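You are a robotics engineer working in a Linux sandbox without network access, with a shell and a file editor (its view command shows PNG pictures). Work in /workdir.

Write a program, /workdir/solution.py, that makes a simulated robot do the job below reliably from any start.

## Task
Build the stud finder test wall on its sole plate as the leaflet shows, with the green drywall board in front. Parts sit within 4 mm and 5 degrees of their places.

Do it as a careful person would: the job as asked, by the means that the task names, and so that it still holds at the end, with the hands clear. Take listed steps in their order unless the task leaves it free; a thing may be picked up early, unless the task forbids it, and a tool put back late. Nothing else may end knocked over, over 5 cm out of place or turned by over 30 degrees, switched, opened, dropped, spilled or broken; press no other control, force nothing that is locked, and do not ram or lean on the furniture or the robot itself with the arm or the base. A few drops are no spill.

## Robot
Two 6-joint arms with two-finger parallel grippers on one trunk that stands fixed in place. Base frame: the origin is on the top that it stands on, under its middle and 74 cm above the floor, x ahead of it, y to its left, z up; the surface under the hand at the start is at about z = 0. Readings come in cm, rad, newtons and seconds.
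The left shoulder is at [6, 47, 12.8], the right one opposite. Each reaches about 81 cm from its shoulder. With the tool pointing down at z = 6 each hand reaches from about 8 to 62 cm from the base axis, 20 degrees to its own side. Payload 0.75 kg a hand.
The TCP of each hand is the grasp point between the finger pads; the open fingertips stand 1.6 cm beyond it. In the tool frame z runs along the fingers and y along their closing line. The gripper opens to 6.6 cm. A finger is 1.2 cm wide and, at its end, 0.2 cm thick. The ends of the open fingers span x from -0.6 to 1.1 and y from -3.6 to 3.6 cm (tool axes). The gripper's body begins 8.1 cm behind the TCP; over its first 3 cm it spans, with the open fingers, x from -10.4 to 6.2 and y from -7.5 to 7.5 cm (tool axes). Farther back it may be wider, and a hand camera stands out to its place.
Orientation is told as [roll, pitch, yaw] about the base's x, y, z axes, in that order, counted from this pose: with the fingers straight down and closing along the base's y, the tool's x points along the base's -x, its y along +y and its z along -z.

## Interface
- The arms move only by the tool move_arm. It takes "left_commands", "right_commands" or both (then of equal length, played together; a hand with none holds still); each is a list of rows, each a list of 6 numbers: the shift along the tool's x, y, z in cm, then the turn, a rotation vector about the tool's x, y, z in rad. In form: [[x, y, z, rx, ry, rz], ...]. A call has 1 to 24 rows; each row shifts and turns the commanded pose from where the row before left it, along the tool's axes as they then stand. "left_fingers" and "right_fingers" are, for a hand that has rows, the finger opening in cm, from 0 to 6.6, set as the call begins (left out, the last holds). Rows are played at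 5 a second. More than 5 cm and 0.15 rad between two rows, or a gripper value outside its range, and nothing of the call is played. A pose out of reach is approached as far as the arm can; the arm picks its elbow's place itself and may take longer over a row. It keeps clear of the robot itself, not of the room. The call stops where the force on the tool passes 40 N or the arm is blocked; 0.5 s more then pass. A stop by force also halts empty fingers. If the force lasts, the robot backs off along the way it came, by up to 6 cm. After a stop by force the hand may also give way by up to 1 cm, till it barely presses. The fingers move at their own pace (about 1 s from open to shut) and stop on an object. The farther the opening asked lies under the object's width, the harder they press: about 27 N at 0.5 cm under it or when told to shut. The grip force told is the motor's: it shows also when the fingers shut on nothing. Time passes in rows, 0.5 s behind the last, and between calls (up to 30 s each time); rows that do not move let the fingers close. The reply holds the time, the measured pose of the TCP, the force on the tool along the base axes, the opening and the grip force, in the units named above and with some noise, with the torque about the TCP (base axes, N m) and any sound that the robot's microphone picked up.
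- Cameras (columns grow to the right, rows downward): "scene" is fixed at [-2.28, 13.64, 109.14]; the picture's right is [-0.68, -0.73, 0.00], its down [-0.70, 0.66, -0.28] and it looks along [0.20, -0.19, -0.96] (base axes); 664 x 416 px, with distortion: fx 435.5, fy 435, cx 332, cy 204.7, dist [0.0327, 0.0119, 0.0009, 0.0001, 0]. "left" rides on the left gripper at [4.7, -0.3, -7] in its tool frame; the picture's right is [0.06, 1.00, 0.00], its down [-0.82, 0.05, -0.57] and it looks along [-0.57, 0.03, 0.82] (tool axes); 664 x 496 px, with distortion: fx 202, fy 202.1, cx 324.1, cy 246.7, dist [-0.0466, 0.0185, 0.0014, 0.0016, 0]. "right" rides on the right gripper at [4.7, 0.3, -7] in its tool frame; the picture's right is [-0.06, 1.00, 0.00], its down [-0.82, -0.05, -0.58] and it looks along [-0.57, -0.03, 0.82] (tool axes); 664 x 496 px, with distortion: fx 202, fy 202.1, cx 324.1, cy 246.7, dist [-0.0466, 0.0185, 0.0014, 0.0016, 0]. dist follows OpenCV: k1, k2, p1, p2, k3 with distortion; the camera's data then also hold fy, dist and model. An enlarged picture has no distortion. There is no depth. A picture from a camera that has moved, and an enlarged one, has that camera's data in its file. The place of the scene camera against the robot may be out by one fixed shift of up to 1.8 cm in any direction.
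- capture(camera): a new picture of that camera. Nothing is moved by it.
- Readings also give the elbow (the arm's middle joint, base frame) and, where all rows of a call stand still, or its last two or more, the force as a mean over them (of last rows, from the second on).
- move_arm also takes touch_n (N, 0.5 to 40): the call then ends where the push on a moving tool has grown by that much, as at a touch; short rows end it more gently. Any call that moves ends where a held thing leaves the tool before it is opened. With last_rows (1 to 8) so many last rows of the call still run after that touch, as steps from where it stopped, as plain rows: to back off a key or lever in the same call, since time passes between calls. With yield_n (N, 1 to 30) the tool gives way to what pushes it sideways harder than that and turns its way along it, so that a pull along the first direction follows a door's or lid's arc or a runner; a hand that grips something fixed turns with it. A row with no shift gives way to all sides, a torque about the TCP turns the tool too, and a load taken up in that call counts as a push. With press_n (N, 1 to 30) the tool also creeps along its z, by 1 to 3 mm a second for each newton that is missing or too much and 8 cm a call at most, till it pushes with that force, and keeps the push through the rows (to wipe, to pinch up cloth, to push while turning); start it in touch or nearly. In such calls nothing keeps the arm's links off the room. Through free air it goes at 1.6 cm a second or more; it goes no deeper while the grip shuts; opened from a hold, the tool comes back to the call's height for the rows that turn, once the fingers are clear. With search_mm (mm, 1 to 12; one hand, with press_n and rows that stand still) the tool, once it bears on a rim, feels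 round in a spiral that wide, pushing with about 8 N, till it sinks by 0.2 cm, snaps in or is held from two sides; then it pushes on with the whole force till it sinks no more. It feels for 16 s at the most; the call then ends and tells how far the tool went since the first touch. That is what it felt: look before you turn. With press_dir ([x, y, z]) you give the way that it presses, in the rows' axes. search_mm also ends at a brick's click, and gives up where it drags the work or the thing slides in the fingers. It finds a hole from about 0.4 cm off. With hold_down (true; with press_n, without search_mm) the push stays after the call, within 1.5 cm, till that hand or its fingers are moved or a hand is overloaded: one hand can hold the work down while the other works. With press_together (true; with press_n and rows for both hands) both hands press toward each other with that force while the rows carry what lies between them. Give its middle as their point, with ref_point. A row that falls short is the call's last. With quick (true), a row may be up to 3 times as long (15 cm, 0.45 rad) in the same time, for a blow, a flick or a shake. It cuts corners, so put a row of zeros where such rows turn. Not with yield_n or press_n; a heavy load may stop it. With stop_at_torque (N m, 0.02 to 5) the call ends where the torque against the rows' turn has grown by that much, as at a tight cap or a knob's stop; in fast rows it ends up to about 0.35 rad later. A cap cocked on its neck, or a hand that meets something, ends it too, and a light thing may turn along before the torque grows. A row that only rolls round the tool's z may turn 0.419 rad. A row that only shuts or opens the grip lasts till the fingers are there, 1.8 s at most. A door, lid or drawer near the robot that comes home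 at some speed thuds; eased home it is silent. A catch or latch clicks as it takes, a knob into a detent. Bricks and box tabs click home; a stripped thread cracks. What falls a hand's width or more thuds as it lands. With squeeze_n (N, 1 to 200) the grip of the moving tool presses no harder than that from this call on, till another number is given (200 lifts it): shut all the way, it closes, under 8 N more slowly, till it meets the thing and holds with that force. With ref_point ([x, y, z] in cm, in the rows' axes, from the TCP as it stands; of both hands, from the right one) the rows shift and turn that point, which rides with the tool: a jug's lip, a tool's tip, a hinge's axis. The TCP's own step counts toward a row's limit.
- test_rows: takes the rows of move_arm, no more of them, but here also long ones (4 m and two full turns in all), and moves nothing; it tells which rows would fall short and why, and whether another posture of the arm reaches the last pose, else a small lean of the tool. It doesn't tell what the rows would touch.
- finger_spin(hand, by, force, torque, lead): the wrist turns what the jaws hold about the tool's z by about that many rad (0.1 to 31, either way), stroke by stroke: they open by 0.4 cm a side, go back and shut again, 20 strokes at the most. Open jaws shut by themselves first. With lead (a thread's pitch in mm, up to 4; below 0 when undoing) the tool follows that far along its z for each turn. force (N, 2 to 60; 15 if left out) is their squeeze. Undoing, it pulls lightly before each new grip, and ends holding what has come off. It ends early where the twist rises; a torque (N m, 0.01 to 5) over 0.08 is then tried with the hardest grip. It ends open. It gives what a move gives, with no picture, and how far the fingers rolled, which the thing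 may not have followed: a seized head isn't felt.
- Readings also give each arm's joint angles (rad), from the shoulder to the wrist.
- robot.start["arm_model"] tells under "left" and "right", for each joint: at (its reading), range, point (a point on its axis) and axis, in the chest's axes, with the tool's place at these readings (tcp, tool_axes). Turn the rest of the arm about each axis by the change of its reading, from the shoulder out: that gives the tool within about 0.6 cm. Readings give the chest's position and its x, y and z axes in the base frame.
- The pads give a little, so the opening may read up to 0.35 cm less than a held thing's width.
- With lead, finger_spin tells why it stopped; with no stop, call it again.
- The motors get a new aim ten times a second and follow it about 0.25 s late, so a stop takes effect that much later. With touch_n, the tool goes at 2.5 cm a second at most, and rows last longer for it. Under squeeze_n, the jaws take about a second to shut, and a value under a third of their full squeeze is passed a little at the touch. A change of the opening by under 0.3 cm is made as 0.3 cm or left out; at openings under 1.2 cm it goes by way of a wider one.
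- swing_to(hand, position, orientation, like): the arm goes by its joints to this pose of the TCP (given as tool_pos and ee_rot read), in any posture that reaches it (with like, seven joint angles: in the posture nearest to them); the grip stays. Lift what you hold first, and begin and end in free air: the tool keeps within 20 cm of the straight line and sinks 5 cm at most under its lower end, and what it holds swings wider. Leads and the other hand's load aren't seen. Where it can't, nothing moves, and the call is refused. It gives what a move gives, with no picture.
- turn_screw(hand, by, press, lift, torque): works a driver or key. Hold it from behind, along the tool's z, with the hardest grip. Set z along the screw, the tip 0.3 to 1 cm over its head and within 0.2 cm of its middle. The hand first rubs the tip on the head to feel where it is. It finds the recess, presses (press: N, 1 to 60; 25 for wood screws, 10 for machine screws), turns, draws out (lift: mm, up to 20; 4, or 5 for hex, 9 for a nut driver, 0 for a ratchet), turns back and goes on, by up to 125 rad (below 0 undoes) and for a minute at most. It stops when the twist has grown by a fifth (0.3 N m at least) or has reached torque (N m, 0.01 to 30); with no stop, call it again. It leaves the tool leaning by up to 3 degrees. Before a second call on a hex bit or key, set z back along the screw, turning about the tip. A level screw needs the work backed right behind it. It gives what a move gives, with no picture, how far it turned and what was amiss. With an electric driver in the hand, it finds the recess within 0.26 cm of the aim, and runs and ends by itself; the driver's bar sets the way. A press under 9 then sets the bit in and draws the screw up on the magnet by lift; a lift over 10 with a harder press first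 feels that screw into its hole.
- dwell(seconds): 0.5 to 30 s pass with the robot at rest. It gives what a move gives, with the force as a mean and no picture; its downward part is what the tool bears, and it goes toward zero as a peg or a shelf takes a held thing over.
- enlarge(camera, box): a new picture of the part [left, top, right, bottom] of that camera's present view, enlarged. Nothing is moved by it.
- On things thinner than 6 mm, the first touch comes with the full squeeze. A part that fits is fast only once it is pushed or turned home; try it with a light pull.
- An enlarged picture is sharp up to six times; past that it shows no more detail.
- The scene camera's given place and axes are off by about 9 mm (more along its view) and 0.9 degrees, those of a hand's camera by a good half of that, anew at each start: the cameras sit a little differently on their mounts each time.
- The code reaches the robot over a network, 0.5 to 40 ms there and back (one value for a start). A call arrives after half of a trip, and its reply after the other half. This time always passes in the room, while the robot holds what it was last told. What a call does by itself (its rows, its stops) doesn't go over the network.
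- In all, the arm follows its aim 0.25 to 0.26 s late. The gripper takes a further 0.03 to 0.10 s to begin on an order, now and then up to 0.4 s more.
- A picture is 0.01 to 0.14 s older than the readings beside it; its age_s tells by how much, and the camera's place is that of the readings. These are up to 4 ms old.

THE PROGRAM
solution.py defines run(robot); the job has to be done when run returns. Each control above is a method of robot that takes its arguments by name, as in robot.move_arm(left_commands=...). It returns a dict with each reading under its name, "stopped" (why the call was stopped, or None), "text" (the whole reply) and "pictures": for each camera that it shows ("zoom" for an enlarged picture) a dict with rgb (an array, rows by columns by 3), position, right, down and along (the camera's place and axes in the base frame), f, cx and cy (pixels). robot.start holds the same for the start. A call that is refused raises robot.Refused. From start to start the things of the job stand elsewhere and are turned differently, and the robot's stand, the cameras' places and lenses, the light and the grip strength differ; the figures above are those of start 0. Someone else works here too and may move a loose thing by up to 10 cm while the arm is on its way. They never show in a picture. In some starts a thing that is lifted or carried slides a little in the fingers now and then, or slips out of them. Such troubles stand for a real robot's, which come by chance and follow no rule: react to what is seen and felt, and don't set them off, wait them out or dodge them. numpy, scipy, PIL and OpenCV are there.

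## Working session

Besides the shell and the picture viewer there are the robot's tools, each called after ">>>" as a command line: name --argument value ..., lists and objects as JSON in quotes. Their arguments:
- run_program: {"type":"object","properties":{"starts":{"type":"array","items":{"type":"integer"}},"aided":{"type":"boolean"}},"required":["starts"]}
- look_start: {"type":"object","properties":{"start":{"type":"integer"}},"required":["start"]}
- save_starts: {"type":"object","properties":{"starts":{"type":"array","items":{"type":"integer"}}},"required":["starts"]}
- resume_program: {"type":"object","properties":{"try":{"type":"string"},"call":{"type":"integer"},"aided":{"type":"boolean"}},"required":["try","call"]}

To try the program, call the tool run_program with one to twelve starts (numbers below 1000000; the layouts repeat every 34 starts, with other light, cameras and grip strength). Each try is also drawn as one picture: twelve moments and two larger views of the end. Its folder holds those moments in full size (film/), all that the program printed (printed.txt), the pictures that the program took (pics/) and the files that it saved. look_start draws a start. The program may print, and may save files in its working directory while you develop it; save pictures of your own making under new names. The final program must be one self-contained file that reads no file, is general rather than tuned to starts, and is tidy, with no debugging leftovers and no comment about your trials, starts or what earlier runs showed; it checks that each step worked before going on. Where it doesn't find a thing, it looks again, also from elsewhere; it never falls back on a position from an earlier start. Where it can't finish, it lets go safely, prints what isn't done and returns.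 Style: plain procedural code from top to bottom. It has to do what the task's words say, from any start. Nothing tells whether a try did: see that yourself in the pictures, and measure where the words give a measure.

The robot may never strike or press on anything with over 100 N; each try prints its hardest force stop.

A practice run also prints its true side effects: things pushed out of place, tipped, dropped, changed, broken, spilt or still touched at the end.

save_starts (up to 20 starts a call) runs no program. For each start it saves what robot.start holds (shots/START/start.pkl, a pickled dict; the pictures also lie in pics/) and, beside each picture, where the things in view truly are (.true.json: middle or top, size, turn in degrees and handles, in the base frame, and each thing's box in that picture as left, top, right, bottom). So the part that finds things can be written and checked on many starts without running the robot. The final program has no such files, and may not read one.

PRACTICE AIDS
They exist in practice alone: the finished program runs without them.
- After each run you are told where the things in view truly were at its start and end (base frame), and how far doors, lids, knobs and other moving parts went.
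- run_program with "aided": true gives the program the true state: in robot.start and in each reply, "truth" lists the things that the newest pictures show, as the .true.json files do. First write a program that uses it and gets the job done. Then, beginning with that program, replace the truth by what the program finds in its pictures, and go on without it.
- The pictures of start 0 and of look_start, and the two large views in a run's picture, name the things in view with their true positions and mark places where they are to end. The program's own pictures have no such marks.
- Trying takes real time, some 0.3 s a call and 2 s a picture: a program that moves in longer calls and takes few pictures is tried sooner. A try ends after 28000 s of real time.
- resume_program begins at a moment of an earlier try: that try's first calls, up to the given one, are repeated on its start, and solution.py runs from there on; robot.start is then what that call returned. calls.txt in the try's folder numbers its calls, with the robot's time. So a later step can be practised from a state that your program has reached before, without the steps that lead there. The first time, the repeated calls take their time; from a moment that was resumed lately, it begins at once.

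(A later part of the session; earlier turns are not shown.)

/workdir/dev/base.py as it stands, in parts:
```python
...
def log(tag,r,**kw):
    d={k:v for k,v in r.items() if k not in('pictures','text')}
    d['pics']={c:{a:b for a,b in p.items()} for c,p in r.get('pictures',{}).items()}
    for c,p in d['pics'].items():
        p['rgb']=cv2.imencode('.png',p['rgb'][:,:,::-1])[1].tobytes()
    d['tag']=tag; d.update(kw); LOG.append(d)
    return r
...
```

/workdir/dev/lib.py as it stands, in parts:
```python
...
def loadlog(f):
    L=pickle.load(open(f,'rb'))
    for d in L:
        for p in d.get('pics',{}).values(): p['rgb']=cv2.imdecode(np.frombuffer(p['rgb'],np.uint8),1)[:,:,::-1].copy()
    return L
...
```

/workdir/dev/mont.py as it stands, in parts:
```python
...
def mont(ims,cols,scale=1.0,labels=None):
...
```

```bash
cd /workdir && cat src/30_vision.py && cat dev/lib.py dev/base.py dev/ef.py dev/kin.py dev/f1.py
```

```text
# ---------------------------------------------------------------- pictures
# A view is a picture without distortion, with the pose of the hand that took it and that pose's
# covariance.  A thing is a dict with a "shape", a pose "T" and, while held, a "hand" and a "grip".

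def new_view(picture, hand, T, cov, mount):
    lens = np.array([picture["f"], picture.get("fy", picture["f"]), picture["cx"], picture["cy"]])
    rgb = picture["rgb"].astype(np.float32)
    clear = np.ones(rgb.shape[:2], np.uint8)
    if "dist" in picture:
        K = np.array([[lens[0], 0, lens[2]], [0, lens[1], lens[3]], [0, 0, 1]])
        maps = cv2.initUndistortRectifyMap(K, np.array(picture["dist"], float), None, K,
                                           rgb.shape[1::-1], cv2.CV_32FC1)
        rgb = cv2.remap(rgb, *maps, cv2.INTER_CUBIC, borderMode=cv2.BORDER_REPLICATE)
        clear = cv2.remap(clear, *maps, cv2.INTER_NEAREST)
    clear = cv2.erode(clear, np.ones((7, 7)), borderValue=0)
    image = cv2.GaussianBlur(rgb, (0, 0), 0.6)
    grain = np.median(np.abs(image[:, 2:] - image[:, :-2]))
    return dict(image=image, lens=lens, clear=clear, grain=grain, hand=hand, T=T, cov=cov,
                mount=mount, maps={})


def camera_of(view):
    return view["T"] @ view["mount"]


def to_pixels(view, X):
    return X[..., :2] / np.maximum(X[..., 2:], 0.3) * view["lens"][:2] + view["lens"][2:]


def pixel_of(view, points):
    return to_pixels(view, apply(inverse(camera_of(view)), points))


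def lookup(view, X):
    """Rows and columns of points in the camera's frame, and whether they are in clear view."""
    height, width = view["clear"].shape
    pixel = to_pixels(view, X) + 0.5
    col = np.clip(pixel[..., 0], 0, width - 1).astype(int)
    row = np.clip(pixel[..., 1], 0, height - 1).astype(int)
    return row, col, (view["clear"][row, col] > 0) & (X[..., 2] > 1)


def mask_fingers(view, opening):
    for side in (-1, 1):
        p = finger_points(opening, side)
        corners = [p["heel"], p["tip"], p["outer"], p["knee"], p["knee"] + (0, side * 15, 0),
                   (-2, side * 20, -7.5), (-2, p["inner"][1], -7.5), p["inner"]]
        polygon = np.int32(to_pixels(view, apply(inverse(view["mount"]), corners)))
        cv2.fillPoly(view["clear"], [polygon], 0)
        cv2.polylines(view["clear"], [polygon], True, 0, int(view["lens"][0] / 35))


def edge_points(edges, T):
    """Edge samples at poses T in the camera's frame: points, directions in the picture, shown."""
    R, origin = np.swapaxes(T[..., :3, :3], -1, -2), T[..., None, :3, 3]
    X, tangent = edges[:, :3] @ R + origin, edges[:, 3:6] @ R
    shown = ((edges[:, 6:9] @ R * X).sum(-1) <= 0) | ((edges[:, 9:12] @ R * X).sum(-1) <= 0)
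    if edges[:, 12].any():
        side = np.cross(tangent, X)
        reach = np.maximum((side ** 2).sum(-1) - edges[:, 12] ** 2, 0.01)
        X = X + side * (edges[:, 12] / np.sqrt(reach))[..., None]
    return X, tangent[..., :2] * X[..., 2:] - X[..., :2] * tangent[..., 2:], shown


def solids(things, grow=0.0):
    """The boxes of things: the poses that take a point into each box's frame, and half sizes."""
    boxes = [(shift(*np.negative(middle)) @ inverse(thing["T"]), np.add(half, grow))
             for thing in things for middle, half in thing["shape"]["boxes"]]
    return (np.array([box[0] for box in boxes]).reshape(-1, 4, 4),
            np.array([box[1] for box in boxes]).reshape(-1, 1, 3))


def into_boxes(boxes, points):
    return points @ np.swapaxes(boxes[0][:, :3, :3], 1, 2) + boxes[0][:, None, :3, 3]


def hidden(boxes, eye, points):
    """Which points have a box between them and the eye."""
    start = into_boxes(boxes, eye[None])
    ray = into_boxes(boxes, points) - start + 1e-9
    a, b = (-boxes[1] - start) / ray, (boxes[1] - start) / ray
    enter, leave = np.minimum(a, b).max(-1), np.maximum(a, b).min(-1)
    return ((enter < leave) & (enter < 1) & (leave > 0)).any(0)


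def find_edges(view, thing, others, radius):
    """For each edge sample in view, up to three edges of the picture within radius pixels."""
    camera, edges = camera_of(view), thing["shape"]["edges"]
    X, along, shown = edge_points(edges, inverse(camera) @ thing["T"])
    shown &= lookup(view, X)[2] & (np.linalg.norm(along, axis=1) > 0.08 * X[:, 2])
    points = apply(camera, X[shown])
    shown[shown] = ~(hidden(solids(others, 0.03), camera[:3, 3], points)
                     | hidden(solids([thing], -0.03), camera[:3, 3], points))
    if not shown.any():
        return None
    edges, pixel, along = edges[shown], to_pixels(view, X[shown]), unit(along[shown])
    across = np.c_[-along[:, 1], along[:, 0]]
    steps = np.arange(-radius - 1, radius + 1.01, 0.5)
    profile = 0
    for aside in (-2, -1, 0, 1, 2):
        spot = np.float32((pixel + aside * along)[:, None] + steps[:, None] * across[:, None])
        profile = profile + cv2.remap(view["image"], spot, None, cv2.INTER_LINEAR) / 5
    slope = profile[:, 2:] - profile[:, :-2]
    strength = np.sqrt((slope ** 2).mean(-1)) * ((edges[:, 13:] == 0) | (slope.sum(-1) > 0))
    before, peak, after = strength[:, :-2], strength[:, 1:-1], strength[:, 2:]
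    floor = 0.8 + 0.6 * view["grain"]
    weight = (peak > before) * (peak >= after) * np.clip((peak - floor) / (peak + 3 * floor), 0, 1)
    place = steps[2:-2] + 0.25 * (before - after) / np.minimum(before - 2 * peak + after, -1e-6)
    best = np.argsort(-weight, axis=1)[:, :3]
    offset = np.take_along_axis(place, best, 1).clip(-radius, radius)
    return dict(edges=edges, across=across, place=(pixel * across).sum(1)[:, None] + offset,
                weight=np.take_along_axis(weight, best, 1))


def edge_errors(view, thing, found, scale):
    """Each sample's distance from its likeliest edge, its weight, its point and the gradient."""
    camera = camera_of(view)
    X = edge_points(found["edges"], inverse(camera) @ thing["T"])[0]
    error = (to_pixels(view, X) * found["across"]).sum(1)[:, None] - found["place"]
    weight = found["weight"] / (1 + (error / scale) ** 2) ** 2
    best = (np.arange(len(X)), weight.argmax(1))
    slope = found["across"] * view["lens"][:2] / X[:, 2:]
    gradient = np.c_[slope, -(slope * X[:, :2]).sum(1) / X[:, 2]] @ camera[:3, :3].T
    return error[best], weight[best], apply(camera, X), gradient


def fit(views, things, spreads, radii, blockers=()):
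    """Adjust the views' hands, and the things named in spreads, till the edges match.

    A spread gives the six standard deviations of a thing's pose: in its own frame, or in the
    tool's frame if it is held.  Each thing is given "seen" and "matched" counts of its samples.
    """
    holders = {view["hand"]: i for i, view in reversed(list(enumerate(views)))}
    slots = {name: len(views) + i for i, name in enumerate(spreads)}
    starts = [view["T"] for view in views]
    starts += [things[name]["grip" if things[name].get("hand") else "T"] for name in spreads]
    priors = [np.linalg.inv(view["cov"]) for view in views]
    priors += [np.diag(1 / np.square(spread)) for spread in spreads.values()]
    x = np.zeros((len(starts), 6))

    def update():
        for i, view in enumerate(views):
            view["T"] = starts[i] @ twist(x[i])
        for name, i in slots.items():
            if things[name].get("hand"):
                things[name]["grip"] = twist(x[i]) @ starts[i]
            else:
                things[name]["T"] = starts[i] @ twist(x[i])
        for thing in things.values():
            if thing.get("hand") in holders:
                thing["T"] = views[holders[thing["hand"]]]["T"] @ thing["grip"]

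    update()
    for radius in radii:
        marks = []
        for (i, view), (name, thing) in itertools.product(enumerate(views), things.items()):
            others = [other for other in things.values() if other is not thing] + list(blockers)
            found = find_edges(view, thing, others, radius * view.get("zoom", 1))
            if found:
                marks.append((i, name, found))
        for scale in (0.6, 0.4, 0.3, 0.3):
            normal, pull = np.zeros((x.size, x.size)), np.zeros(x.size)
            for i, prior in enumerate(priors):
                normal[6 * i:6 * i + 6, 6 * i:6 * i + 6] = prior
                pull[6 * i:6 * i + 6] = prior @ x[i]
            for i, name, found in marks:
                view, thing = views[i], things[name]
                error, weight, points, gradient = edge_errors(
                    view, thing, found, scale * radius * view.get("zoom", 1))
                movers = [(i, view["T"], -1)]
                pivot = thing["T"]
                if thing.get("hand") in holders:
                    pivot = views[holders[thing["hand"]]]["T"]
                    movers.append((holders[thing["hand"]], pivot, 1))
                if name in slots:
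                    movers.append((slots[name], pivot, 1))
                J = np.zeros((len(error), x.size))
                for slot, frame, sign in movers:
                    g = sign * gradient @ frame[:3, :3]
                    J[:, 6 * slot:6 * slot + 6] += np.c_[g, np.cross(apply(inverse(frame), points), g)]
                weight = weight / view.get("zoom", 1)
                normal += J.T @ (J * weight[:, None])
                pull += J.T @ (weight * error)
            x -= np.linalg.solve(normal, pull).reshape(-1, 6)
            update()
    cov = np.linalg.inv(normal)
    for i, view in enumerate(views):
        view["fitted"] = cov[6 * i:6 * i + 6, 6 * i:6 * i + 6]
    for thing in things.values():
        thing["seen"] = thing["matched"] = 0
    for i, name, found in marks:
        error, weight = edge_errors(views[i], things[name], found, 1.0)[:2]
        things[name]["seen"] += len(error)
        things[name]["matched"] += np.sum((weight > 0.02) & (abs(error) < 0.8 * views[i].get("zoom", 1)))


def edge_map(view, slack):
    """For each of eight directions, how near each pixel is to an edge that runs that way."""
    if slack not in view["maps"]:
        image = cv2.GaussianBlur(view["image"], (0, 0), 0.8)
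        dx, dy = (np.int16(10 * cv2.Sobel(image, cv2.CV_32F, *d)) for d in ((1, 0), (0, 1)))
        floor = 50 + 35 * view["grain"]
        ridge = cv2.Canny(dx, dy, floor, 1.6 * floor, L2gradient=True) > 0
        channel = (np.float32(dx) ** 2 + np.float32(dy) ** 2).argmax(-1)[..., None]
        angle = np.arctan2(np.take_along_axis(dx, channel, 2), -np.take_along_axis(dy, channel, 2))
        layers = []
        for k in range(8):
            chosen = ridge & (np.cos(2 * angle[..., 0] - k * np.pi / 4) > np.cos(44 * DEG))
            distance = cv2.distanceTransform(np.uint8(~chosen), cv2.DIST_L2, 3)
            near = np.exp(-0.5 * (np.minimum(distance, 50) / slack) ** 2)
            layers.append(near - 0.6 * cv2.GaussianBlur(near, (0, 0), 4 * slack) - 0.25)
        view["maps"][slack] = np.array(layers)
    return view["maps"][slack]


def colour_map(view, colour):
    """How well each pixel matches a colour, with the grey table taken as neutral."""
    if colour not in view["maps"]:
        level = np.log(view["image"].clip(0) + 4)
        tint = level[..., ::2] - level[..., 1:2]
        plain = (abs(tint) < 0.22).all(-1) & (view["clear"] > 0) & (level[..., 1] > 3.8)
        if plain.sum() > 2000:
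            tint = tint - np.median(tint[plain], axis=0)
        miss = (tint - COLOURS[colour][:2]) / COLOURS[colour][2:]
        view["maps"][colour] = np.exp(-0.25 * (miss ** 2).sum(-1)) - 0.5
    return view["maps"][colour]


def scores(views, shape, poses, slack, blockers=(), samples=110):
    """How well the views agree with the shape lying at each of the poses."""
    edges = shape["edges"][::max(1, len(shape["edges"]) // samples)]
    total = np.zeros(len(poses))
    for view, first in itertools.product(views, range(0, len(poses), 4000)):
        T = inverse(camera_of(view)) @ poses[first:first + 4000]
        X, along, shown = edge_points(edges, T)
        row, col, clear = lookup(view, X)
        way = np.rint(np.arctan2(along[..., 1], along[..., 0]) * 8 / np.pi).astype(int) % 8
        score = (edge_map(view, slack)[way, row, col] * (shown & clear)).sum(1) / len(edges)
        if "skin" in shape:
            R = np.swapaxes(T[:, :3, :3], 1, 2)
            X = shape["skin"][:, :3] @ R + T[:, None, :3, 3]
            row, col, clear = lookup(view, X)
            clear &= (shape["skin"][:, 3:] @ R * X).sum(-1) <= 0
            match = colour_map(view, shape["colour"])[row, col]
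            score += (np.minimum(match, 0.15) * clear).sum(1) / len(shape["skin"])
        total[first:first + 4000] += score
    return total


def grid(turned, xs, ys, zs=(0,)):
    """Each of some poses at each of a grid of shifts."""
    shifts = np.array(list(itertools.product(xs, ys, zs)))
    poses = np.repeat(np.array(turned)[None], len(shifts), axis=0)
    poses[..., :3, 3] += shifts[:, None]
    return poses.reshape(-1, 4, 4)


def ticks(reach, step):
    return np.arange(-int(reach / step), int(reach / step) + 1) * step


import sys,glob,pickle,json,time
sys.path.insert(0,'/workdir/dev')
for _f in sorted(glob.glob('/workdir/src/*.py')): exec(compile(open(_f).read(),_f,'exec'))
from mont import mont
np.set_printoptions(precision=2,suppress=True,linewidth=200)
def loadlog(f):
    L=pickle.load(open(f,'rb'))
    for d in L:
        for p in d.get('pics',{}).values(): p['rgb']=cv2.imdecode(np.frombuffer(p['rgb'],np.uint8),1)[:,:,::-1].copy()
    return L
def loadpic(f):
    c=json.load(open(f[:-4]+'.json')); c['rgb']=cv2.imread(f)[:,:,::-1].copy(); return c
def camT(c):
    U,_,V=np.linalg.svd(np.stack([c['right'],c['down'],c['along']],1)); return pose(U@V,c['position'])
def toolT(r,h): return pose(Rotation.from_euler('xyz',r[h+'_ee_rot']).as_matrix()@np.diag([-1.,1,-1]),r[h+'_tool_pos'])
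def overlay(view,things,s=2,box=None,blockers=()):
    im=view['image'].clip(0,255).astype(np.uint8)[:,:,::-1].copy(); im[view['clear']==0]//=2; im[view['clear']==0]+=np.uint8((40,0,0))
    im=cv2.resize(im,None,fx=s,fy=s,interpolation=cv2.INTER_CUBIC)
    for t in things:
        f=find_edges(view,t,[o for o in things if o is not t]+list(blockers),2*view.get('zoom',1))
        if not f: continue
        e,w,P,g=edge_errors(view,t,f,1.)
        for u,ok in zip((pixel_of(view,P)+.5)*s-.5,(w>.02)&(abs(e)<.8*view.get('zoom',1))):
            cv2.circle(im,(int(u[0]*16),int(u[1]*16)),int(10+3*s),(0,255,0) if ok else (0,0,255),-1,cv2.LINE_AA,4)
    if box is not None: im=im[int(box[1]*s):int(box[3]*s),int(box[0]*s):int(box[2]*s)]
    return im
def truth(s): return json.load(open(f'/workdir/shots/{s}/pics/000_scene.true.json'))['things']
def start(s): return pickle.load(open(f'/workdir/shots/{s}/start.pkl','rb'))
import numpy as np, cv2, pickle, time
from scipy.spatial.transform import Rotation as Rot
R0=np.diag([-1.,1.,-1.])
def rpy2R(a): return Rot.from_euler('xyz',a).as_matrix()@R0
def R2rpy(R): return Rot.from_matrix(R@R0).as_euler('xyz')
def pose(R,p):
    T=np.eye(4);T[:3,:3]=R;T[:3,3]=p;return T
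def rv(v): return Rot.from_rotvec(v).as_matrix()
def toolT(r,h): return pose(rpy2R(r[h+'_ee_rot']),r[h+'_tool_pos'])
def tool_R(yaw,lean=0.,az=0.):
    # yaw about z from straight down, then leaned so fingers point toward azimuth az
    return rv(lean*np.array([np.sin(az),-np.cos(az),0]))@rv([0,0,yaw])@R0
LOG=[]
def log(tag,r,**kw):
    d={k:v for k,v in r.items() if k not in('pictures','text')}
    d['pics']={c:{a:b for a,b in p.items()} for c,p in r.get('pictures',{}).items()}
    for c,p in d['pics'].items():
        p['rgb']=cv2.imencode('.png',p['rgb'][:,:,::-1])[1].tobytes()
    d['tag']=tag; d.update(kw); LOG.append(d)
    return r
def dump():
    pickle.dump(LOG,open('log.pkl','wb'))
def rows_between(A,B,step=4.,turn=0.12):
    n=max(1,int(np.ceil(max(np.linalg.norm(B[:3,3]-A[:3,3])/step,Rot.from_matrix(A[:3,:3].T@B[:3,:3]).magnitude()/turn))))
    w=Rot.from_matrix(A[:3,:3].T@B[:3,:3]).as_rotvec()/n
    d=(B[:3,3]-A[:3,3])/n
    R=A[:3,:3].copy();rows=[]
    for i in range(n):
        rows.append([float(x) for x in list(R.T@d)+list(w)]); R=R@rv(w)
    return rows
import sys,pickle; sys.path.insert(0,'/workdir/dev')
from vis0 import *
from base import *
from scipy.optimize import least_squares
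np.set_printoptions(precision=2,suppress=True,linewidth=200)
def se3(v): return pose(rv(v[3:6]),v[:3])
def inv(T): return pose(T[:3,:3].T,-T[:3,:3].T@T[:3,3])
def vec6(T): return np.r_[T[:3,3],Rot.from_matrix(T[:3,:3]).as_rotvec()]
def flat(x,y,a,z=0): return pose(rv([0,0,a]),[x,y,z])
def app(T,P): return np.asarray(P)@T[:3,:3].T+T[:3,3]
def loadlog(f):
    L=pickle.load(open(f,'rb'))
    for d in L:
        for p in d['pics'].values(): p['rgb']=cv2.imdecode(np.frombuffer(p['rgb'],np.uint8),1)[:,:,::-1].copy()
    return L
def seg(a,b,n,out,pol):
    t=(np.arange(n)+.5)/n*.84+.08 if n<8 else (np.arange(n)+.5)/n*.96+.02
    a=np.array(a,float);b=np.array(b,float)
    return np.c_[a+t[:,None]*(b-a),np.tile((b-a)/np.linalg.norm(b-a),(n,1)),np.tile(out,(n,1)),np.full(n,pol)]
def rect(cx,cy,w,h,z,nw,nh,pol):
    return np.vstack([seg([cx-w/2,cy+s*h/2,z],[cx+w/2,cy+s*h/2,z],nw,[0,s,0],pol) for s in(-1,1)]+[seg([cx+s*w/2,cy-h/2,z],[cx+s*w/2,cy+h/2,z],nh,[s,0,0],pol) for s in(-1,1)])
def circ(cx,cy,r,z,n,pol):
    a=np.arange(n)*2*np.pi/n; c,s,o=np.cos(a),np.sin(a),np.zeros(n)
    return np.c_[cx+r*c,cy+r*s,o+z,-s,c,o,c,s,o,o+pol]
def sole_pts(D):
    H=D['H']
    E=[rect(0,0,D['L'],D['W'],H,40,14,-1)]
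    for x in(-D['xp'],D['xs'],D['xp2']): E.append(rect(x,0,D['pw'],D['ph'],H,4,6,1))
    for x,w in((D['xc'],D['sw']),(D['xw'],D['ww']),(D['xb'],D['sw'])): E.append(rect(x,0,w,w,H,4,4,1))
    for s in(-1,1): E.append(rect(0,s*D['sy'],D['sl'],D['st'],H,36,2,1))
    return np.vstack(E)
def top_pts(D):
    H=1.8
    E=[rect(0,0,26,4.6,H,36,7,-1)]
    for x in(-D['xp'],D['xs'],D['xp2']): E.append(rect(x,0,D['hw'],D['hh'],H,4,4,1))
    for x,w in((D['xc'],D['hd']),(D['xw'],D['hD']),(D['xb'],D['hd'])): E.append(circ(x,0,w/2,H,14,1))
    return np.vstack(E)
D0=dict(H=3.3,L=28.3,W=9.9,xp=10.9,xp2=10.9,xs=0,pw=2.74,ph=3.9,xc=-5.45,xw=3.8,xb=7.45,sw=1.9,ww=2.8,sy=3.25,sl=24.6,st=1.0,hw=1.78,hh=2.4,hd=1.85,hD=2.77)
def measure(c,Tc,To,E,R,mask=None):
    P=app(To,E[:,:3]); uv=proj(c,P,Tc); t=proj(c,P+.01*E[:,3:6]@To[:3,:3].T,Tc)-uv; t/=np.linalg.norm(t,axis=1)[:,None]
    n=np.c_[t[:,1],-t[:,0]]; o=proj(c,P+.01*E[:,6:9]@To[:3,:3].T,Tc)-uv; n*=np.sign((n*o).sum(1))[:,None]
    if 'g' not in c: c['g']=cv2.GaussianBlur(c['rgb'].astype(np.float32),(0,0),.6)
    h,w=c['g'].shape[:2]; X=app(inv(Tc),P)
    ok=(X[:,2]>1)&(np.hypot(X[:,0],X[:,1])<2.2*X[:,2])&(uv[:,0]>3)&(uv[:,0]<w-4)&(uv[:,1]>3)&(uv[:,1]<h-4)
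    s=np.arange(-R-2,R+2.01,.5); prof=0
    for k in(-1,0,1):
        m=(uv[:,None]+k*t[:,None]+s[None,:,None]*n[:,None]).astype(np.float32)
        prof=prof+cv2.remap(c['g'],m[...,0],m[...,1],cv2.INTER_LINEAR,borderMode=cv2.BORDER_REPLICATE)/3
    g=(prof[:,2:,0]-prof[:,:-2,0])*E[:,9:10]; s=s[1:-1]
    pk=(g[:,1:-1]>=g[:,2:])&(g[:,1:-1]>g[:,:-2])&(g[:,1:-1]>3)
    sc=pk*np.minimum(g[:,1:-1],20)*np.exp(-.5*(s[1:-1]/R)**2)
    i=sc.argmax(1)+1; a=np.arange(len(i)); ok&=sc.max(1)>0
    den=g[a,i-1]-2*g[a,i]+g[a,i+1]; off=s[i]+.25*(g[a,i-1]-g[a,i+1])/np.where(den<0,den,-1)
    for k in(-5,5):
        p=prof[a,np.clip(i+1+k,0,prof.shape[1]-1)]; ok&=~((p.max(1)<65)&(p[:,0]-p[:,2]<.3*p[:,0]))
    return uv+off[:,None]*n,n,ok
def fitcam(c,Tc,objs,radii=(10,6,4,2.5,2),sig=(1.5,.08),T0=None):
    T0=Tc if T0 is None else T0
    x=vec6(inv(T0)@Tc); S=np.repeat(sig,3)
    for R in radii:
        M=[measure(c,T0@se3(x),To,E,R) for To,E in objs]
        P=np.vstack([app(To,E[:,:3])[m[2]] for (To,E),m in zip(objs,M)]); u=np.vstack([m[0][m[2]] for m in M]); n=np.vstack([m[1][m[2]] for m in M])
        if len(P)<10: return T0,0
        f=lambda x:((proj(c,P,T0@se3(x))-u)*n).sum(1)
        for it in range(5):
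            r=f(x); J=np.stack([(f(x+1e-5*e)-r)/1e-5 for e in np.eye(6)],1); w=1/(1+(r/(.2*R))**2)**2
            x=x-np.linalg.solve(J.T@(J*w[:,None])+np.diag(1/S**2),J.T@(w*r)+x/S**2)
    return T0@se3(x),int((abs(f(x))<.7).sum())
def fitcam_multi(c,Tc,objs):
    best=(Tc,-1)
    for a in np.radians([-6,-4,-2,0,2,4,6]):
        for b in np.radians([-6,-4,-2,0,2,4,6]):
            T,n=fitcam(c,Tc@se3(np.r_[0,0,0,a,b,0]),objs,radii=(6,4,2.5,2),T0=Tc)
            if n>best[1]: best=(T,n)
    return best
def draw(c,Tc,objs,s=2):
    im=cv2.resize(c['rgb'][:,:,::-1],None,fx=s,fy=s,interpolation=cv2.INTER_CUBIC)
    for To,E in objs:
        P=app(To,E[:,:3]); P=P[app(inv(Tc),P)[:,2]>1]
        for u in (proj(c,P,Tc)+.5)*s-.5:
            if abs(u).max()<5000: cv2.circle(im,(int(u[0]*16),int(u[1]*16)),14,(255,0,255),-1,cv2.LINE_AA,4)
    return im
SH={'left':np.array([6,47,12.8]),'right':np.array([6,-47,12.8])}
L1,L2,L3,BEND=30.585,30.0,19.97,0.196
def Rz(a): c,s=np.cos(a),np.sin(a); return np.array([[c,-s,0],[s,c,0],[0,0,1.]])
def Ry(a): c,s=np.cos(a),np.sin(a); return np.array([[c,0,s],[0,1,0],[-s,0,c]])
def fk(h,q,full=False):
    A=Rz(q[0]); el=SH[h]+A@Ry(q[1]+BEND)[:,2]*L1; F=A@Ry(q[1]+q[2]); w=el+F[:,2]*L2; G=F@Rz(q[3]); R=G@Ry(q[4])@Rz(q[5])
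    T=pose(R,w+R[:,2]*L3)
    if full: return T,np.array([SH[h],SH[h],el,w,w,w]),np.array([[0,0,1],A[:,1],A[:,1],F[:,2],G[:,1],R[:,2]])
    return T
def ik(h,T):
    w=T[:3,3]-L3*T[:3,2]-SH[h]; a=np.arctan2(w[1],w[0]); D=np.linalg.norm(w); up=np.arccos(w[2]/D)
    b=up-np.arccos(np.clip((L1**2+D*D-L2**2)/(2*L1*D),-1,1)); f=up+np.arccos(np.clip((L2**2+D*D-L1**2)/(2*L2*D),-1,1))
    W=(Rz(a)@Ry(f)).T@T[:3,:3]
    return np.array([a,b-BEND,f-b+BEND,np.arctan2(W[1,2],W[0,2]),np.arccos(W[2,2]),np.arctan2(W[2,1],-W[2,0])])
def qread(r,h):
    q=np.array(r[h+'_joint angles'])[[0,1,3,4,5,6]]
    return q*([-1,1,1,-1,1,-1] if h=='left' else 1)
D0.update(H=3.29,L=28.3,W=10.1,xp=10.915,xp2=10.915,pw=2.72,ph=3.92,xc=-5.458,xw=3.83,xb=7.473,sw=1.9,ww=2.8,sy=3.225,sl=24.45,st=1.05,hw=1.75,hh=2.38,hd=1.78,hD=2.69)
def inv(T): return pose(T[:3,:3].T,-T[:3,:3].T@T[:3,3])
SH={'left':np.array([6,47,12.8]),'right':np.array([6,-47,12.8])}
L1,L2,L3,BEND=30.585,30.0,19.97,0.196
def Rz(a): c,s=np.cos(a),np.sin(a); return np.array([[c,-s,0],[s,c,0],[0,0,1.]])
def Ry(a): c,s=np.cos(a),np.sin(a); return np.array([[c,0,s],[0,1,0],[-s,0,c]])
def fk(h,q,full=False):
    A=Rz(q[0]); el=SH[h]+A@Ry(q[1]+BEND)[:,2]*L1; F=A@Ry(q[1]+q[2]); w=el+F[:,2]*L2; G=F@Rz(q[3]); R=G@Ry(q[4])@Rz(q[5])
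    T=pose(R,w+R[:,2]*L3)
    if full: return T,np.array([SH[h],SH[h],el,w,w,w]),np.array([[0,0,1],A[:,1],A[:,1],F[:,2],G[:,1],R[:,2]])
    return T
def ik(h,T):
    w=T[:3,3]-L3*T[:3,2]-SH[h]; a=np.arctan2(w[1],w[0]); D=np.linalg.norm(w); up=np.arccos(w[2]/D)
    b=up-np.arccos(np.clip((L1**2+D*D-L2**2)/(2*L1*D),-1,1)); f=up+np.arccos(np.clip((L2**2+D*D-L1**2)/(2*L2*D),-1,1))
    W=(Rz(a)@Ry(f)).T@T[:3,:3]
    return np.array([a,b-BEND,f-b+BEND,np.arctan2(W[1,2],W[0,2]),np.arccos(W[2,2]),np.arctan2(W[2,1],-W[2,0])])
def qread(r,h):
    q=np.array(r[h+'_joint angles'])[[0,1,3,4,5,6]]
    return q*([-1,1,1,-1,1,-1] if h=='left' else 1)
from lib import *
from scipy.optimize import least_squares
from scipy.sparse import lil_matrix
LL=loadlog('/workdir/runs/005_start4/log.pkl'); groups=[]
for h in HANDS:
    groups.append([(new_view(d['pics'][h],h,np.eye(4),np.eye(6)*1e-10,inverse(toolT(LL[0],h))@camT(LL[0]['pics'][h])),d[h+'_opening']) for d in LL if d['tag']=='finger' and d['h']==h and d[h+'_opening']>2][::-1])
for s in range(40):
    st=start(s)
    for h in HANDS: groups.append([(new_view(st['pictures'][h],h,np.eye(4),np.eye(6)*1e-10,inverse(toolT(st,h))@camT(st['pictures'][h])),6.61)])
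print(untwist(groups[0][0][0]['mount']),np.std([untwist(g[0][0]['mount']) for g in groups[2::2]],0))
G=[]
for g in groups:
    v,o=g[0]; sh=fingers_shape(o); P=grid([np.eye(4)],ticks(1.2,.2),ticks(1.2,.2),ticks(1.6,.2)); sc=scores([v],sh,P,3)
    t=dict(shape=sh,hand=v['hand'],grip=P[sc.argmax()]); fit([v],{'f':t},{'f':[.5,.5,.5,.01,.01,.01]},(8,5,3)); G.append(untwist(t['grip']))
keys=list(FINGER); x=np.r_[np.ravel([FINGER[k] for k in keys]),np.ravel(G)]; x0=x.copy(); n=15
def setF(x):
    for i,k in enumerate(keys): FINGER[k]=tuple(x[3*i:3*i+3])
import lib
def line_fixed(a,b,normal,other,step,dark=0,radius=0.,_l=line):
    return _l(a,b,normal,other,np.linalg.norm(np.subtract(b,a))/{.25:22,.12:8,.15:5}[step],dark,radius)
lib.line=line_fixed
for R in(5,3,2,2):
    setF(x); M=[]
    for j,g in enumerate(groups):
        for v,o in g:
            sh=fingers_shape(o); sh['edges'][:,6]=np.arange(len(sh['edges']))*1e-30*0; t=dict(shape=sh,T=twist(x[n+6*j:n+6*j+6])); f=find_edges(v,t,[],R)
            idx=np.array([np.flatnonzero((sh['edges']==e).all(1))[0] for e in f['edges']]); M.append((j,v,o,f,idx))
    def res(x):
        setF(x); S={o:fingers_shape(o)['edges'] for o in set(m[2] for m in M)}; out=[]
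        for j,v,o,f,idx in M:
            X=apply(inverse(v['mount'])@twist(x[n+6*j:n+6*j+6]),S[o][idx,:3])
            out.append(((to_pixels(v,X)*f['across']).sum(1)-f['place'][:,0])*f['weight'][:,0])
        return out
    sig=np.r_[.02,.05,.02,.02,.05,.02,.05,.1,.01,.5,.5,.1,.5,.5,.01,np.tile([.5,.5,.5,.01,.01,.01],len(groups))]
    x0[n:]=0
    def F(x): return np.r_[np.concatenate(res(x)),.3*(x-x0)/sig]
    N=[len(r) for r in res(x)]; S=lil_matrix((sum(N)+len(x),len(x))); S[:sum(N),:n]=1; o=0
    for m,k in zip(M,N): S[o:o+k,n+6*m[0]:n+6*m[0]+6]=1; o+=k
    for i in range(len(x)): S[o+i,i]=1
    r=least_squares(F,x,jac_sparsity=S,loss='cauchy',f_scale=.5,x_scale=sig,max_nfev=20); x=r.x; setF(x)
    A=x[n:].reshape(-1,6)*[1,1,1,57.3,57.3,57.3]
    print({k:tuple(np.round(v,2).tolist()) for k,v in FINGER.items()},np.median(abs(r.fun)),'\nmean',A.mean(0),'sd',A.std(0),'max',abs(A).max(0))
print(A[:2],A[10:12])
ims=[overlay(v,[dict(shape=fingers_shape(o),T=twist(x[n+6*j:n+6*j+6]))],1,(0,170,664,496)) for j,v,o,f,idx in [M[i] for i in(0,3,7,10,14,20,33,41,52)]]
cv2.imwrite('/tmp/m1.png',mont(ims,3))
```

```bash
cd /workdir && cat solution.py | head -120; ls shots/0 shots/0/pics; python -c "
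import json;print(json.dumps(json.load(open('shots/0/pics/000_scene.true.json')))[:3500])"; cat runs/007_start4/printed.txt | head -30; cat runs/007_start4/calls.txt | head -20
```

```text
import numpy as np, cv2, pickle, time
from scipy.spatial.transform import Rotation as Rot
R0=np.diag([-1.,1.,-1.])
def rpy2R(a): return Rot.from_euler('xyz',a).as_matrix()@R0
def R2rpy(R): return Rot.from_matrix(R@R0).as_euler('xyz')
def pose(R,p):
    T=np.eye(4);T[:3,:3]=R;T[:3,3]=p;return T
def rv(v): return Rot.from_rotvec(v).as_matrix()
def toolT(r,h): return pose(rpy2R(r[h+'_ee_rot']),r[h+'_tool_pos'])
def tool_R(yaw,lean=0.,az=0.):
    # yaw about z from straight down, then leaned so fingers point toward azimuth az
    return rv(lean*np.array([np.sin(az),-np.cos(az),0]))@rv([0,0,yaw])@R0
LOG=[]
def log(tag,r,**kw):
    d={k:v for k,v in r.items() if k not in('pictures','text')}
    d['pics']={c:{a:b for a,b in p.items()} for c,p in r.get('pictures',{}).items()}
    for c,p in d['pics'].items():
        p['rgb']=cv2.imencode('.png',p['rgb'][:,:,::-1])[1].tobytes()
    d['tag']=tag; d.update(kw); LOG.append(d)
    return r
def dump():
    pickle.dump(LOG,open('log.pkl','wb'))
def rows_between(A,B,step=4.,turn=0.12):
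    n=max(1,int(np.ceil(max(np.linalg.norm(B[:3,3]-A[:3,3])/step,Rot.from_matrix(A[:3,:3].T@B[:3,:3]).magnitude()/turn))))
    w=Rot.from_matrix(A[:3,:3].T@B[:3,:3]).as_rotvec()/n
    d=(B[:3,3]-A[:3,3])/n
    R=A[:3,:3].copy();rows=[]
    for i in range(n):
        rows.append([float(x) for x in list(R.T@d)+list(w)]); R=R@rv(w)
    return rows
def inv(T): return pose(T[:3,:3].T,-T[:3,:3].T@T[:3,3])
SH={'left':np.array([6,47,12.8]),'right':np.array([6,-47,12.8])}
L1,L2,L3,BEND=30.585,30.0,19.97,0.196
def Rz(a): c,s=np.cos(a),np.sin(a); return np.array([[c,-s,0],[s,c,0],[0,0,1.]])
def Ry(a): c,s=np.cos(a),np.sin(a); return np.array([[c,0,s],[0,1,0],[-s,0,c]])
def fk(h,q,full=False):
    A=Rz(q[0]); el=SH[h]+A@Ry(q[1]+BEND)[:,2]*L1; F=A@Ry(q[1]+q[2]); w=el+F[:,2]*L2; G=F@Rz(q[3]); R=G@Ry(q[4])@Rz(q[5])
    T=pose(R,w+R[:,2]*L3)
    if full: return T,np.array([SH[h],SH[h],el,w,w,w]),np.array([[0,0,1],A[:,1],A[:,1],F[:,2],G[:,1],R[:,2]])
    return T
def ik(h,T):
    w=T[:3,3]-L3*T[:3,2]-SH[h]; a=np.arctan2(w[1],w[0]); D=np.linalg.norm(w); up=np.arccos(w[2]/D)
    b=up-np.arccos(np.clip((L1**2+D*D-L2**2)/(2*L1*D),-1,1)); f=up+np.arccos(np.clip((L2**2+D*D-L1**2)/(2*L2*D),-1,1))
    W=(Rz(a)@Ry(f)).T@T[:3,:3]
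    return np.array([a,b-BEND,f-b+BEND,np.arctan2(W[1,2],W[0,2]),np.arccos(W[2,2]),np.arctan2(W[2,1],-W[2,0])])
def qread(r,h):
    q=np.array(r[h+'_joint angles'])[[0,1,3,4,5,6]]
    return q*([-1,1,1,-1,1,-1] if h=='left' else 1)
def run(robot):
    r=log('start',robot.start); d=np.radians
    cmd={}
    def swing(h,T):
        r=robot.swing_to(hand=h,position=list(T[:3,3]),orientation=list(R2rpy(T[:3,:3]))); cmd[h]=T
    def go(h,T,still=2,step=4,**kw):
        rows=rows_between(cmd[h],T,step)+[[0]*6]*still
        for i in range(0,len(rows),24):
            r=robot.move_arm(**{h+'_commands':rows[i:i+24]},**kw)
        cmd[h]=T; print(h,r[h+'_tool_pos'],r[h+'_opening'],r[h+'_grip_force'],r['stopped'],r[h+'_wrist_force'])
        return r
    def shot(h,tag,P=None,half=60):
        r=dict(robot.move_arm(**{h+'_commands':[[0]*6]})); r['pictures']=robot.capture(camera=h)['pictures']; log(tag,r,h=h)
        if P is not None:
            c=r['pictures'][h]
            for p in P:
                v=np.array(p)-c['position']; u=[c['cx']+c['f']*(v@c['right'])/(v@c['along']),c['cy']+c['f']*(v@c['down'])/(v@c['along'])]
                u=np.clip(u,[half*1.33+1,half+1],[662-half*1.33,494-half])
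                log(tag+'z',robot.enlarge(camera=h,box=[int(u[0]-half*1.33),int(u[1]-half),int(u[0]+half*1.33),int(u[1]+half)]),h=h)
    swing('left',pose(tool_R(d(-37)),[24.3,17.6,26])); swing('right',pose(tool_R(0),[25,-30,30]))
    go('left',pose(tool_R(d(-37)),[24.3,17.6,19]),left_fingers=5.5); shot('left','pre')
    go('left',pose(tool_R(d(-37)),[24.3,17.6,10.8]),step=2); shot('left','around')
    go('left',cmd['left'],still=6,left_fingers=0); shot('left','grip')
    go('left',pose(tool_R(d(-37)),[24.3,17.6,30])); shot('left','held',[[24.3,17.6,20]],80)
    go('left',pose(tool_R(d(0)),[22,5,30]))
    go('right',pose(tool_R(d(90),d(45),d(90)),[22,-6,19]))
    shot('right','stud',[[22,5,19],[22,5,26]])
    go('left',pose(tool_R(d(-90)),[22,5,30]))
    shot('right','stud',[[22,5,19],[22,5,26]])
    go('right',pose(tool_R(0),[25,-30,30]))
    go('left',pose(tool_R(d(-37)),[24.3,17.6,30])); go('left',pose(tool_R(d(-37)),[24.3,17.6,10.6]),step=2); go('left',cmd['left'],still=6,left_fingers=5.5)
    go('left',pose(tool_R(d(-37)),[24.3,17.6,28]))
    # board
    B=lambda z:pose(tool_R(d(74)),[38.3,-30.3,z])
    go('right',B(22),right_fingers=3.6); shot('right','pre')
    go('right',B(13),step=2); shot('right','around')
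    go('right',B(13),still=6,right_fingers=0)
    go('right',B(31),step=3); shot('right','held')
    go('right',pose(tool_R(d(90)),[22,-12,31]))
    go('left',pose(tool_R(d(-90),d(45),d(-90)),[22,10,21]),left_fingers=6.6)
    shot('left','board',[[22,0,19],[22,0,30]],45)
    go('left',pose(tool_R(d(-37)),[24.3,17.6,28]))
    go('right',pose(tool_R(d(45)),[22,-12,31]))
    go('left',pose(tool_R(d(-90),d(45),d(-90)),[14,8,21]),left_fingers=6.6)
    shot('left','board',[[30.5,-3.5,19],[13.5,-20.5,19]],45)
    dump()
shots/0:
pics
start.pkl

shots/0/pics:
000_left.json
000_left.png
000_left.true.json
000_right.json
000_right.png
000_right.true.json
000_scene.json
000_scene.png
000_scene.true.json
{"time_s": 0.0, "things": [{"name": "pine stud", "centre": [20.7, 16.9, 6.7], "size": [2.6, 3.8, 13.3], "yaw": -128.0, "tilt": 0, "foot_top_z": [0.0, 13.3], "box": [243, 248, 263, 271]}, {"name": "steel stud", "centre": [37.3, 32.7, 6.7], "size": [2.6, 3.8, 13.3], "yaw": -95.0, "tilt": 0, "foot_top_z": [0.0, 13.3], "box": [138, 242, 175, 268]}, {"name": "pine stud", "centre": [42.8, 10.5, 6.7], "size": [2.6, 3.8, 13.3], "yaw": -111.0, "tilt": 0, "foot_top_z": [0.0, 13.3], "box": [201, 163, 211, 182]}, {"name": "top plate", "centre": [11.1, 22.5, 0.9], "size": [26.0, 4.6, 1.8], "yaw": 105.0, "tilt": 0, "foot_top_z": [0.0, 1.8], "box": [225, 256, 302, 362]}, {"name": "copper pipe", "centre": [12.1, -23.0, 8.5], "size": [1.6, 1.6, 15.8], "yaw": -51.0, "tilt": 0, "foot_top_z": [0.6, 16.4], "box": [392, 157, 406, 183]}, {"name": "white pipe", "centre": [16.1, -28.1, 8.5], "size": [2.5, 2.4, 15.8], "yaw": -51.0, "tilt": 0, "foot_top_z": [0.6, 16.4], "box": [392, 129, 410, 161]}, {"name": "blue conduit", "centre": [20.2, -33.2, 8.5], "size": [1.6, 1.6, 15.8], "yaw": -51.0, "tilt": 0, "foot_top_z":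 [0.6, 16.4], "box": [397, 105, 411, 135]}, {"name": "drywall board", "centre": [43.9, -34.0, 7.3], "size": [24.0, 0.9, 13.0], "yaw": -104.0, "tilt": 0, "foot_top_z": [0.8, 13.8], "box": [298, 30, 382, 98]}, {"name": "plywood board", "centre": [49.7, -35.4, 7.3], "size": [24.0, 0.9, 13.0], "yaw": -104.0, "tilt": 0, "foot_top_z": [0.8, 13.8], "box": [286, 18, 369, 81]}, {"name": "board stand", "centre": [46.8, -34.7, 1.3], "size": [16.4, 11.0, 2.6], "yaw": -104.0, "tilt": 0, "foot_top_z": [0.0, 2.6], "box": [314, 63, 370, 99]}, {"name": "pipe block", "centre": [16.1, -28.1, 1.5], "size": [19.0, 6.0, 3.0], "yaw": -51.0, "tilt": 0, "foot_top_z": [0.0, 3.0], "box": [381, 121, 412, 195]}, {"name": "test wall leaflet", "centre": [58.1, 6.8, 13.3], "size": [42.0, 19.3, 26.5], "yaw": -89.0, "tilt": 0, "foot_top_z": [0.0, 26.5], "box": [55, 9, 277, 215]}, {"name": "sanding block", "centre": [67.0, -33.0, 1.5], "size": [11.0, 6.2, 3.0], "yaw": -98.0, "tilt": 0, "foot_top_z": [0.0, 3.0], "box": [260, 8, 303, 47]}, {"name": "parts bin", "centre": [63.0, -59.0, 6.3], "size": [15.0, 23.5, 12.5], "yaw": -86.0, "tilt": 0, "foot_top_z": [0.0, 12.5], "handles": [[51.6, -59.8, 6.5]], "box": [327, -9, 355, 12]}]}
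left [24.35, 17.73, 18.81] 5.51 0.0 None [0.4, -1.8, 2.8]
left [24.38, 17.73, 10.55] 5.51 0.0 None [0.3, 0.1, 2.1]
left [24.32, 17.77, 10.45] 2.52 26.1 None [1.1, 0.2, 5.7]
left [24.25, 17.71, 29.19] 2.52 25.7 None [-2.7, 5.4, -5.1]
left [22.14, 5.03, 29.12] 2.52 26.0 None [-2.5, 9.9, -6.9]
right [22.16, -6.3, 18.54] 6.61 0.0 None [0.0, -0.2, 2.8]
left [22.21, 4.87, 29.17] 2.52 26.2 None [1.0, -2.5, 1.2]
right [24.7, -30.01, 29.39] 6.61 0.1 None [-3.4, -2.1, -3.9]
left [24.43, 17.23, 29.1] 2.52 26.0 None [2.6, -6.1, 3.9]
left [24.28, 17.65, 10.48] 2.52 26.0 None [1.9, -0.4, 7.2]
left [24.26, 17.63, 10.48] 5.51 0.1 None [0.1, -0.4, 0.3]
left [24.25, 17.6, 27.1] 5.51 0.0 None [-1.5, 3.2, -4.2]
right [37.73, -30.34, 21.25] 3.6 0.0 None [-6.1, -1.5, -3.6]
right [38.06, -30.24, 12.81] 3.6 0.1 None [1.1, 0.6, 2.9]
right [38.2, -30.32, 12.71] 0.9 25.8 None [1.9, 1.7, 3.4]
right [38.08, -30.38, 29.98] 0.9 26.0 None [-5.9, -2.5, -8.4]
right [22.05, -12.18, 29.97] 0.9 26.4 None [-3.1, -7.2, -8.3]
left [21.82, 10.04, 20.67] 6.61 0.0 None [0.7, -1.5, 3.8]
left [24.09, 17.69, 27.31] 6.61 0.0 None [-3.4, 4.9, -4.0]
right [22.06, -12.07, 30.05] 0.9 26.1 None [-1.8, -4.2, -4.9]
left [14.19, 8.11, 20.22] 6.61 0.1 None [0.8, -3.8, 0.7]
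1 1.9 s swing_to
2 3.3 s swing_to
3 4.7 s move_arm
4 5.4 s move_arm
5 5.4 s capture
6 7.4 s move_arm
7 8.1 s move_arm
8 8.2 s capture
9 10.7 s move_arm
10 11.5 s move_arm
11 11.5 s capture
12 13.5 s move_arm
13 14.2 s move_arm
14 14.2 s capture
15 14.3 s enlarge
16 16.4 s move_arm
17 20.4 s move_arm
18 21.1 s move_arm
19 21.1 s capture
20 21.2 s enlarge
```

View /workdir/start0/pics/000_scene.png

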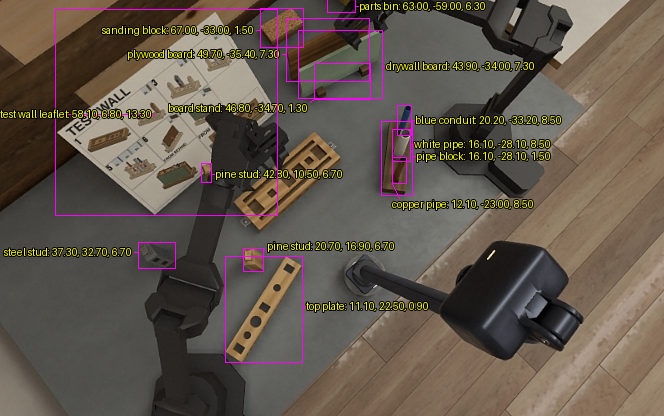

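View /workdir/start0/pics/000_left.png

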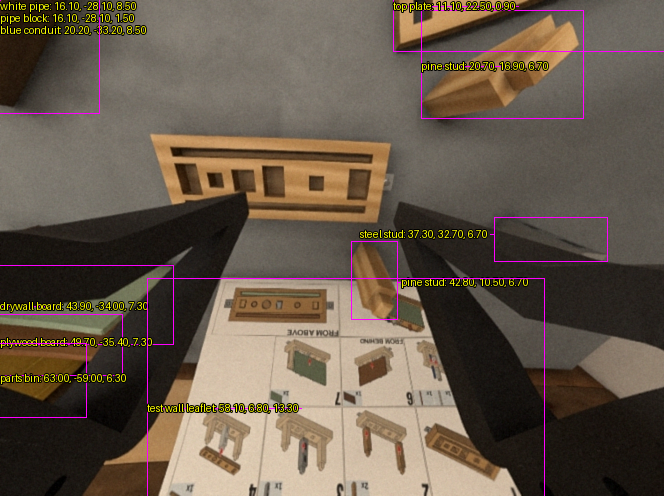

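```bash
cd /workdir/dev && cat mont.py && cat > v1.py <<'E'
from lib import *
L=loadlog('/workdir/runs/007_start4/log.pkl')
ims=[]
for i,d in enumerate(L):
    print(i,d['tag'],d.get('h'),list(d['pics']))
for i in (1,2,4,5,13,14):
    for c,p in L[i]['pics'].items(): ims.append(p['rgb'][:,:,::-1].copy())
cv2.imwrite('/tmp/m1.png',mont(ims,3))
E
python v1.py
```

```text
import sys,cv2,numpy as np
def mont(ims,cols,scale=1.0,labels=None):
    h=max(i.shape[0] for i in ims); w=max(i.shape[1] for i in ims)
    rows=(len(ims)+cols-1)//cols
    M=np.zeros((rows*h,cols*w,3),np.uint8)
    for k,i in enumerate(ims):
        i=i.copy()
        if labels: cv2.putText(i,str(labels[k]),(4,18),0,0.55,(0,255,255),2)
        M[k//cols*h:k//cols*h+i.shape[0],k%cols*w:k%cols*w+i.shape[1]]=i
    if scale!=1: M=cv2.resize(M,None,fx=scale,fy=scale,interpolation=cv2.INTER_AREA if scale<1 else cv2.INTER_CUBIC)
    return M
if __name__=='__main__':
    out=sys.argv[1]; cols=int(sys.argv[2]); sc=float(sys.argv[3]); fs=sys.argv[4:]
    cv2.imwrite(out,mont([cv2.imread(f) for f in fs],cols,sc,[f[-28:] for f in fs]))
0 start None ['scene', 'right', 'left']
1 pre left ['left']
2 around left ['left']
3 grip left ['left']
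4 held left ['left']
5 heldz left ['zoom']
6 stud right ['right']
7 studz right ['zoom']
8 studz right ['zoom']
9 stud right ['right']
10 studz right ['zoom']
11 studz right ['zoom']
12 pre right ['right']
13 around right ['right']
14 held right ['right']
15 board left ['left']
16 boardz left ['zoom']
17 boardz left ['zoom']
18 board left ['left']
19 boardz left ['zoom']
20 boardz left ['zoom']
```

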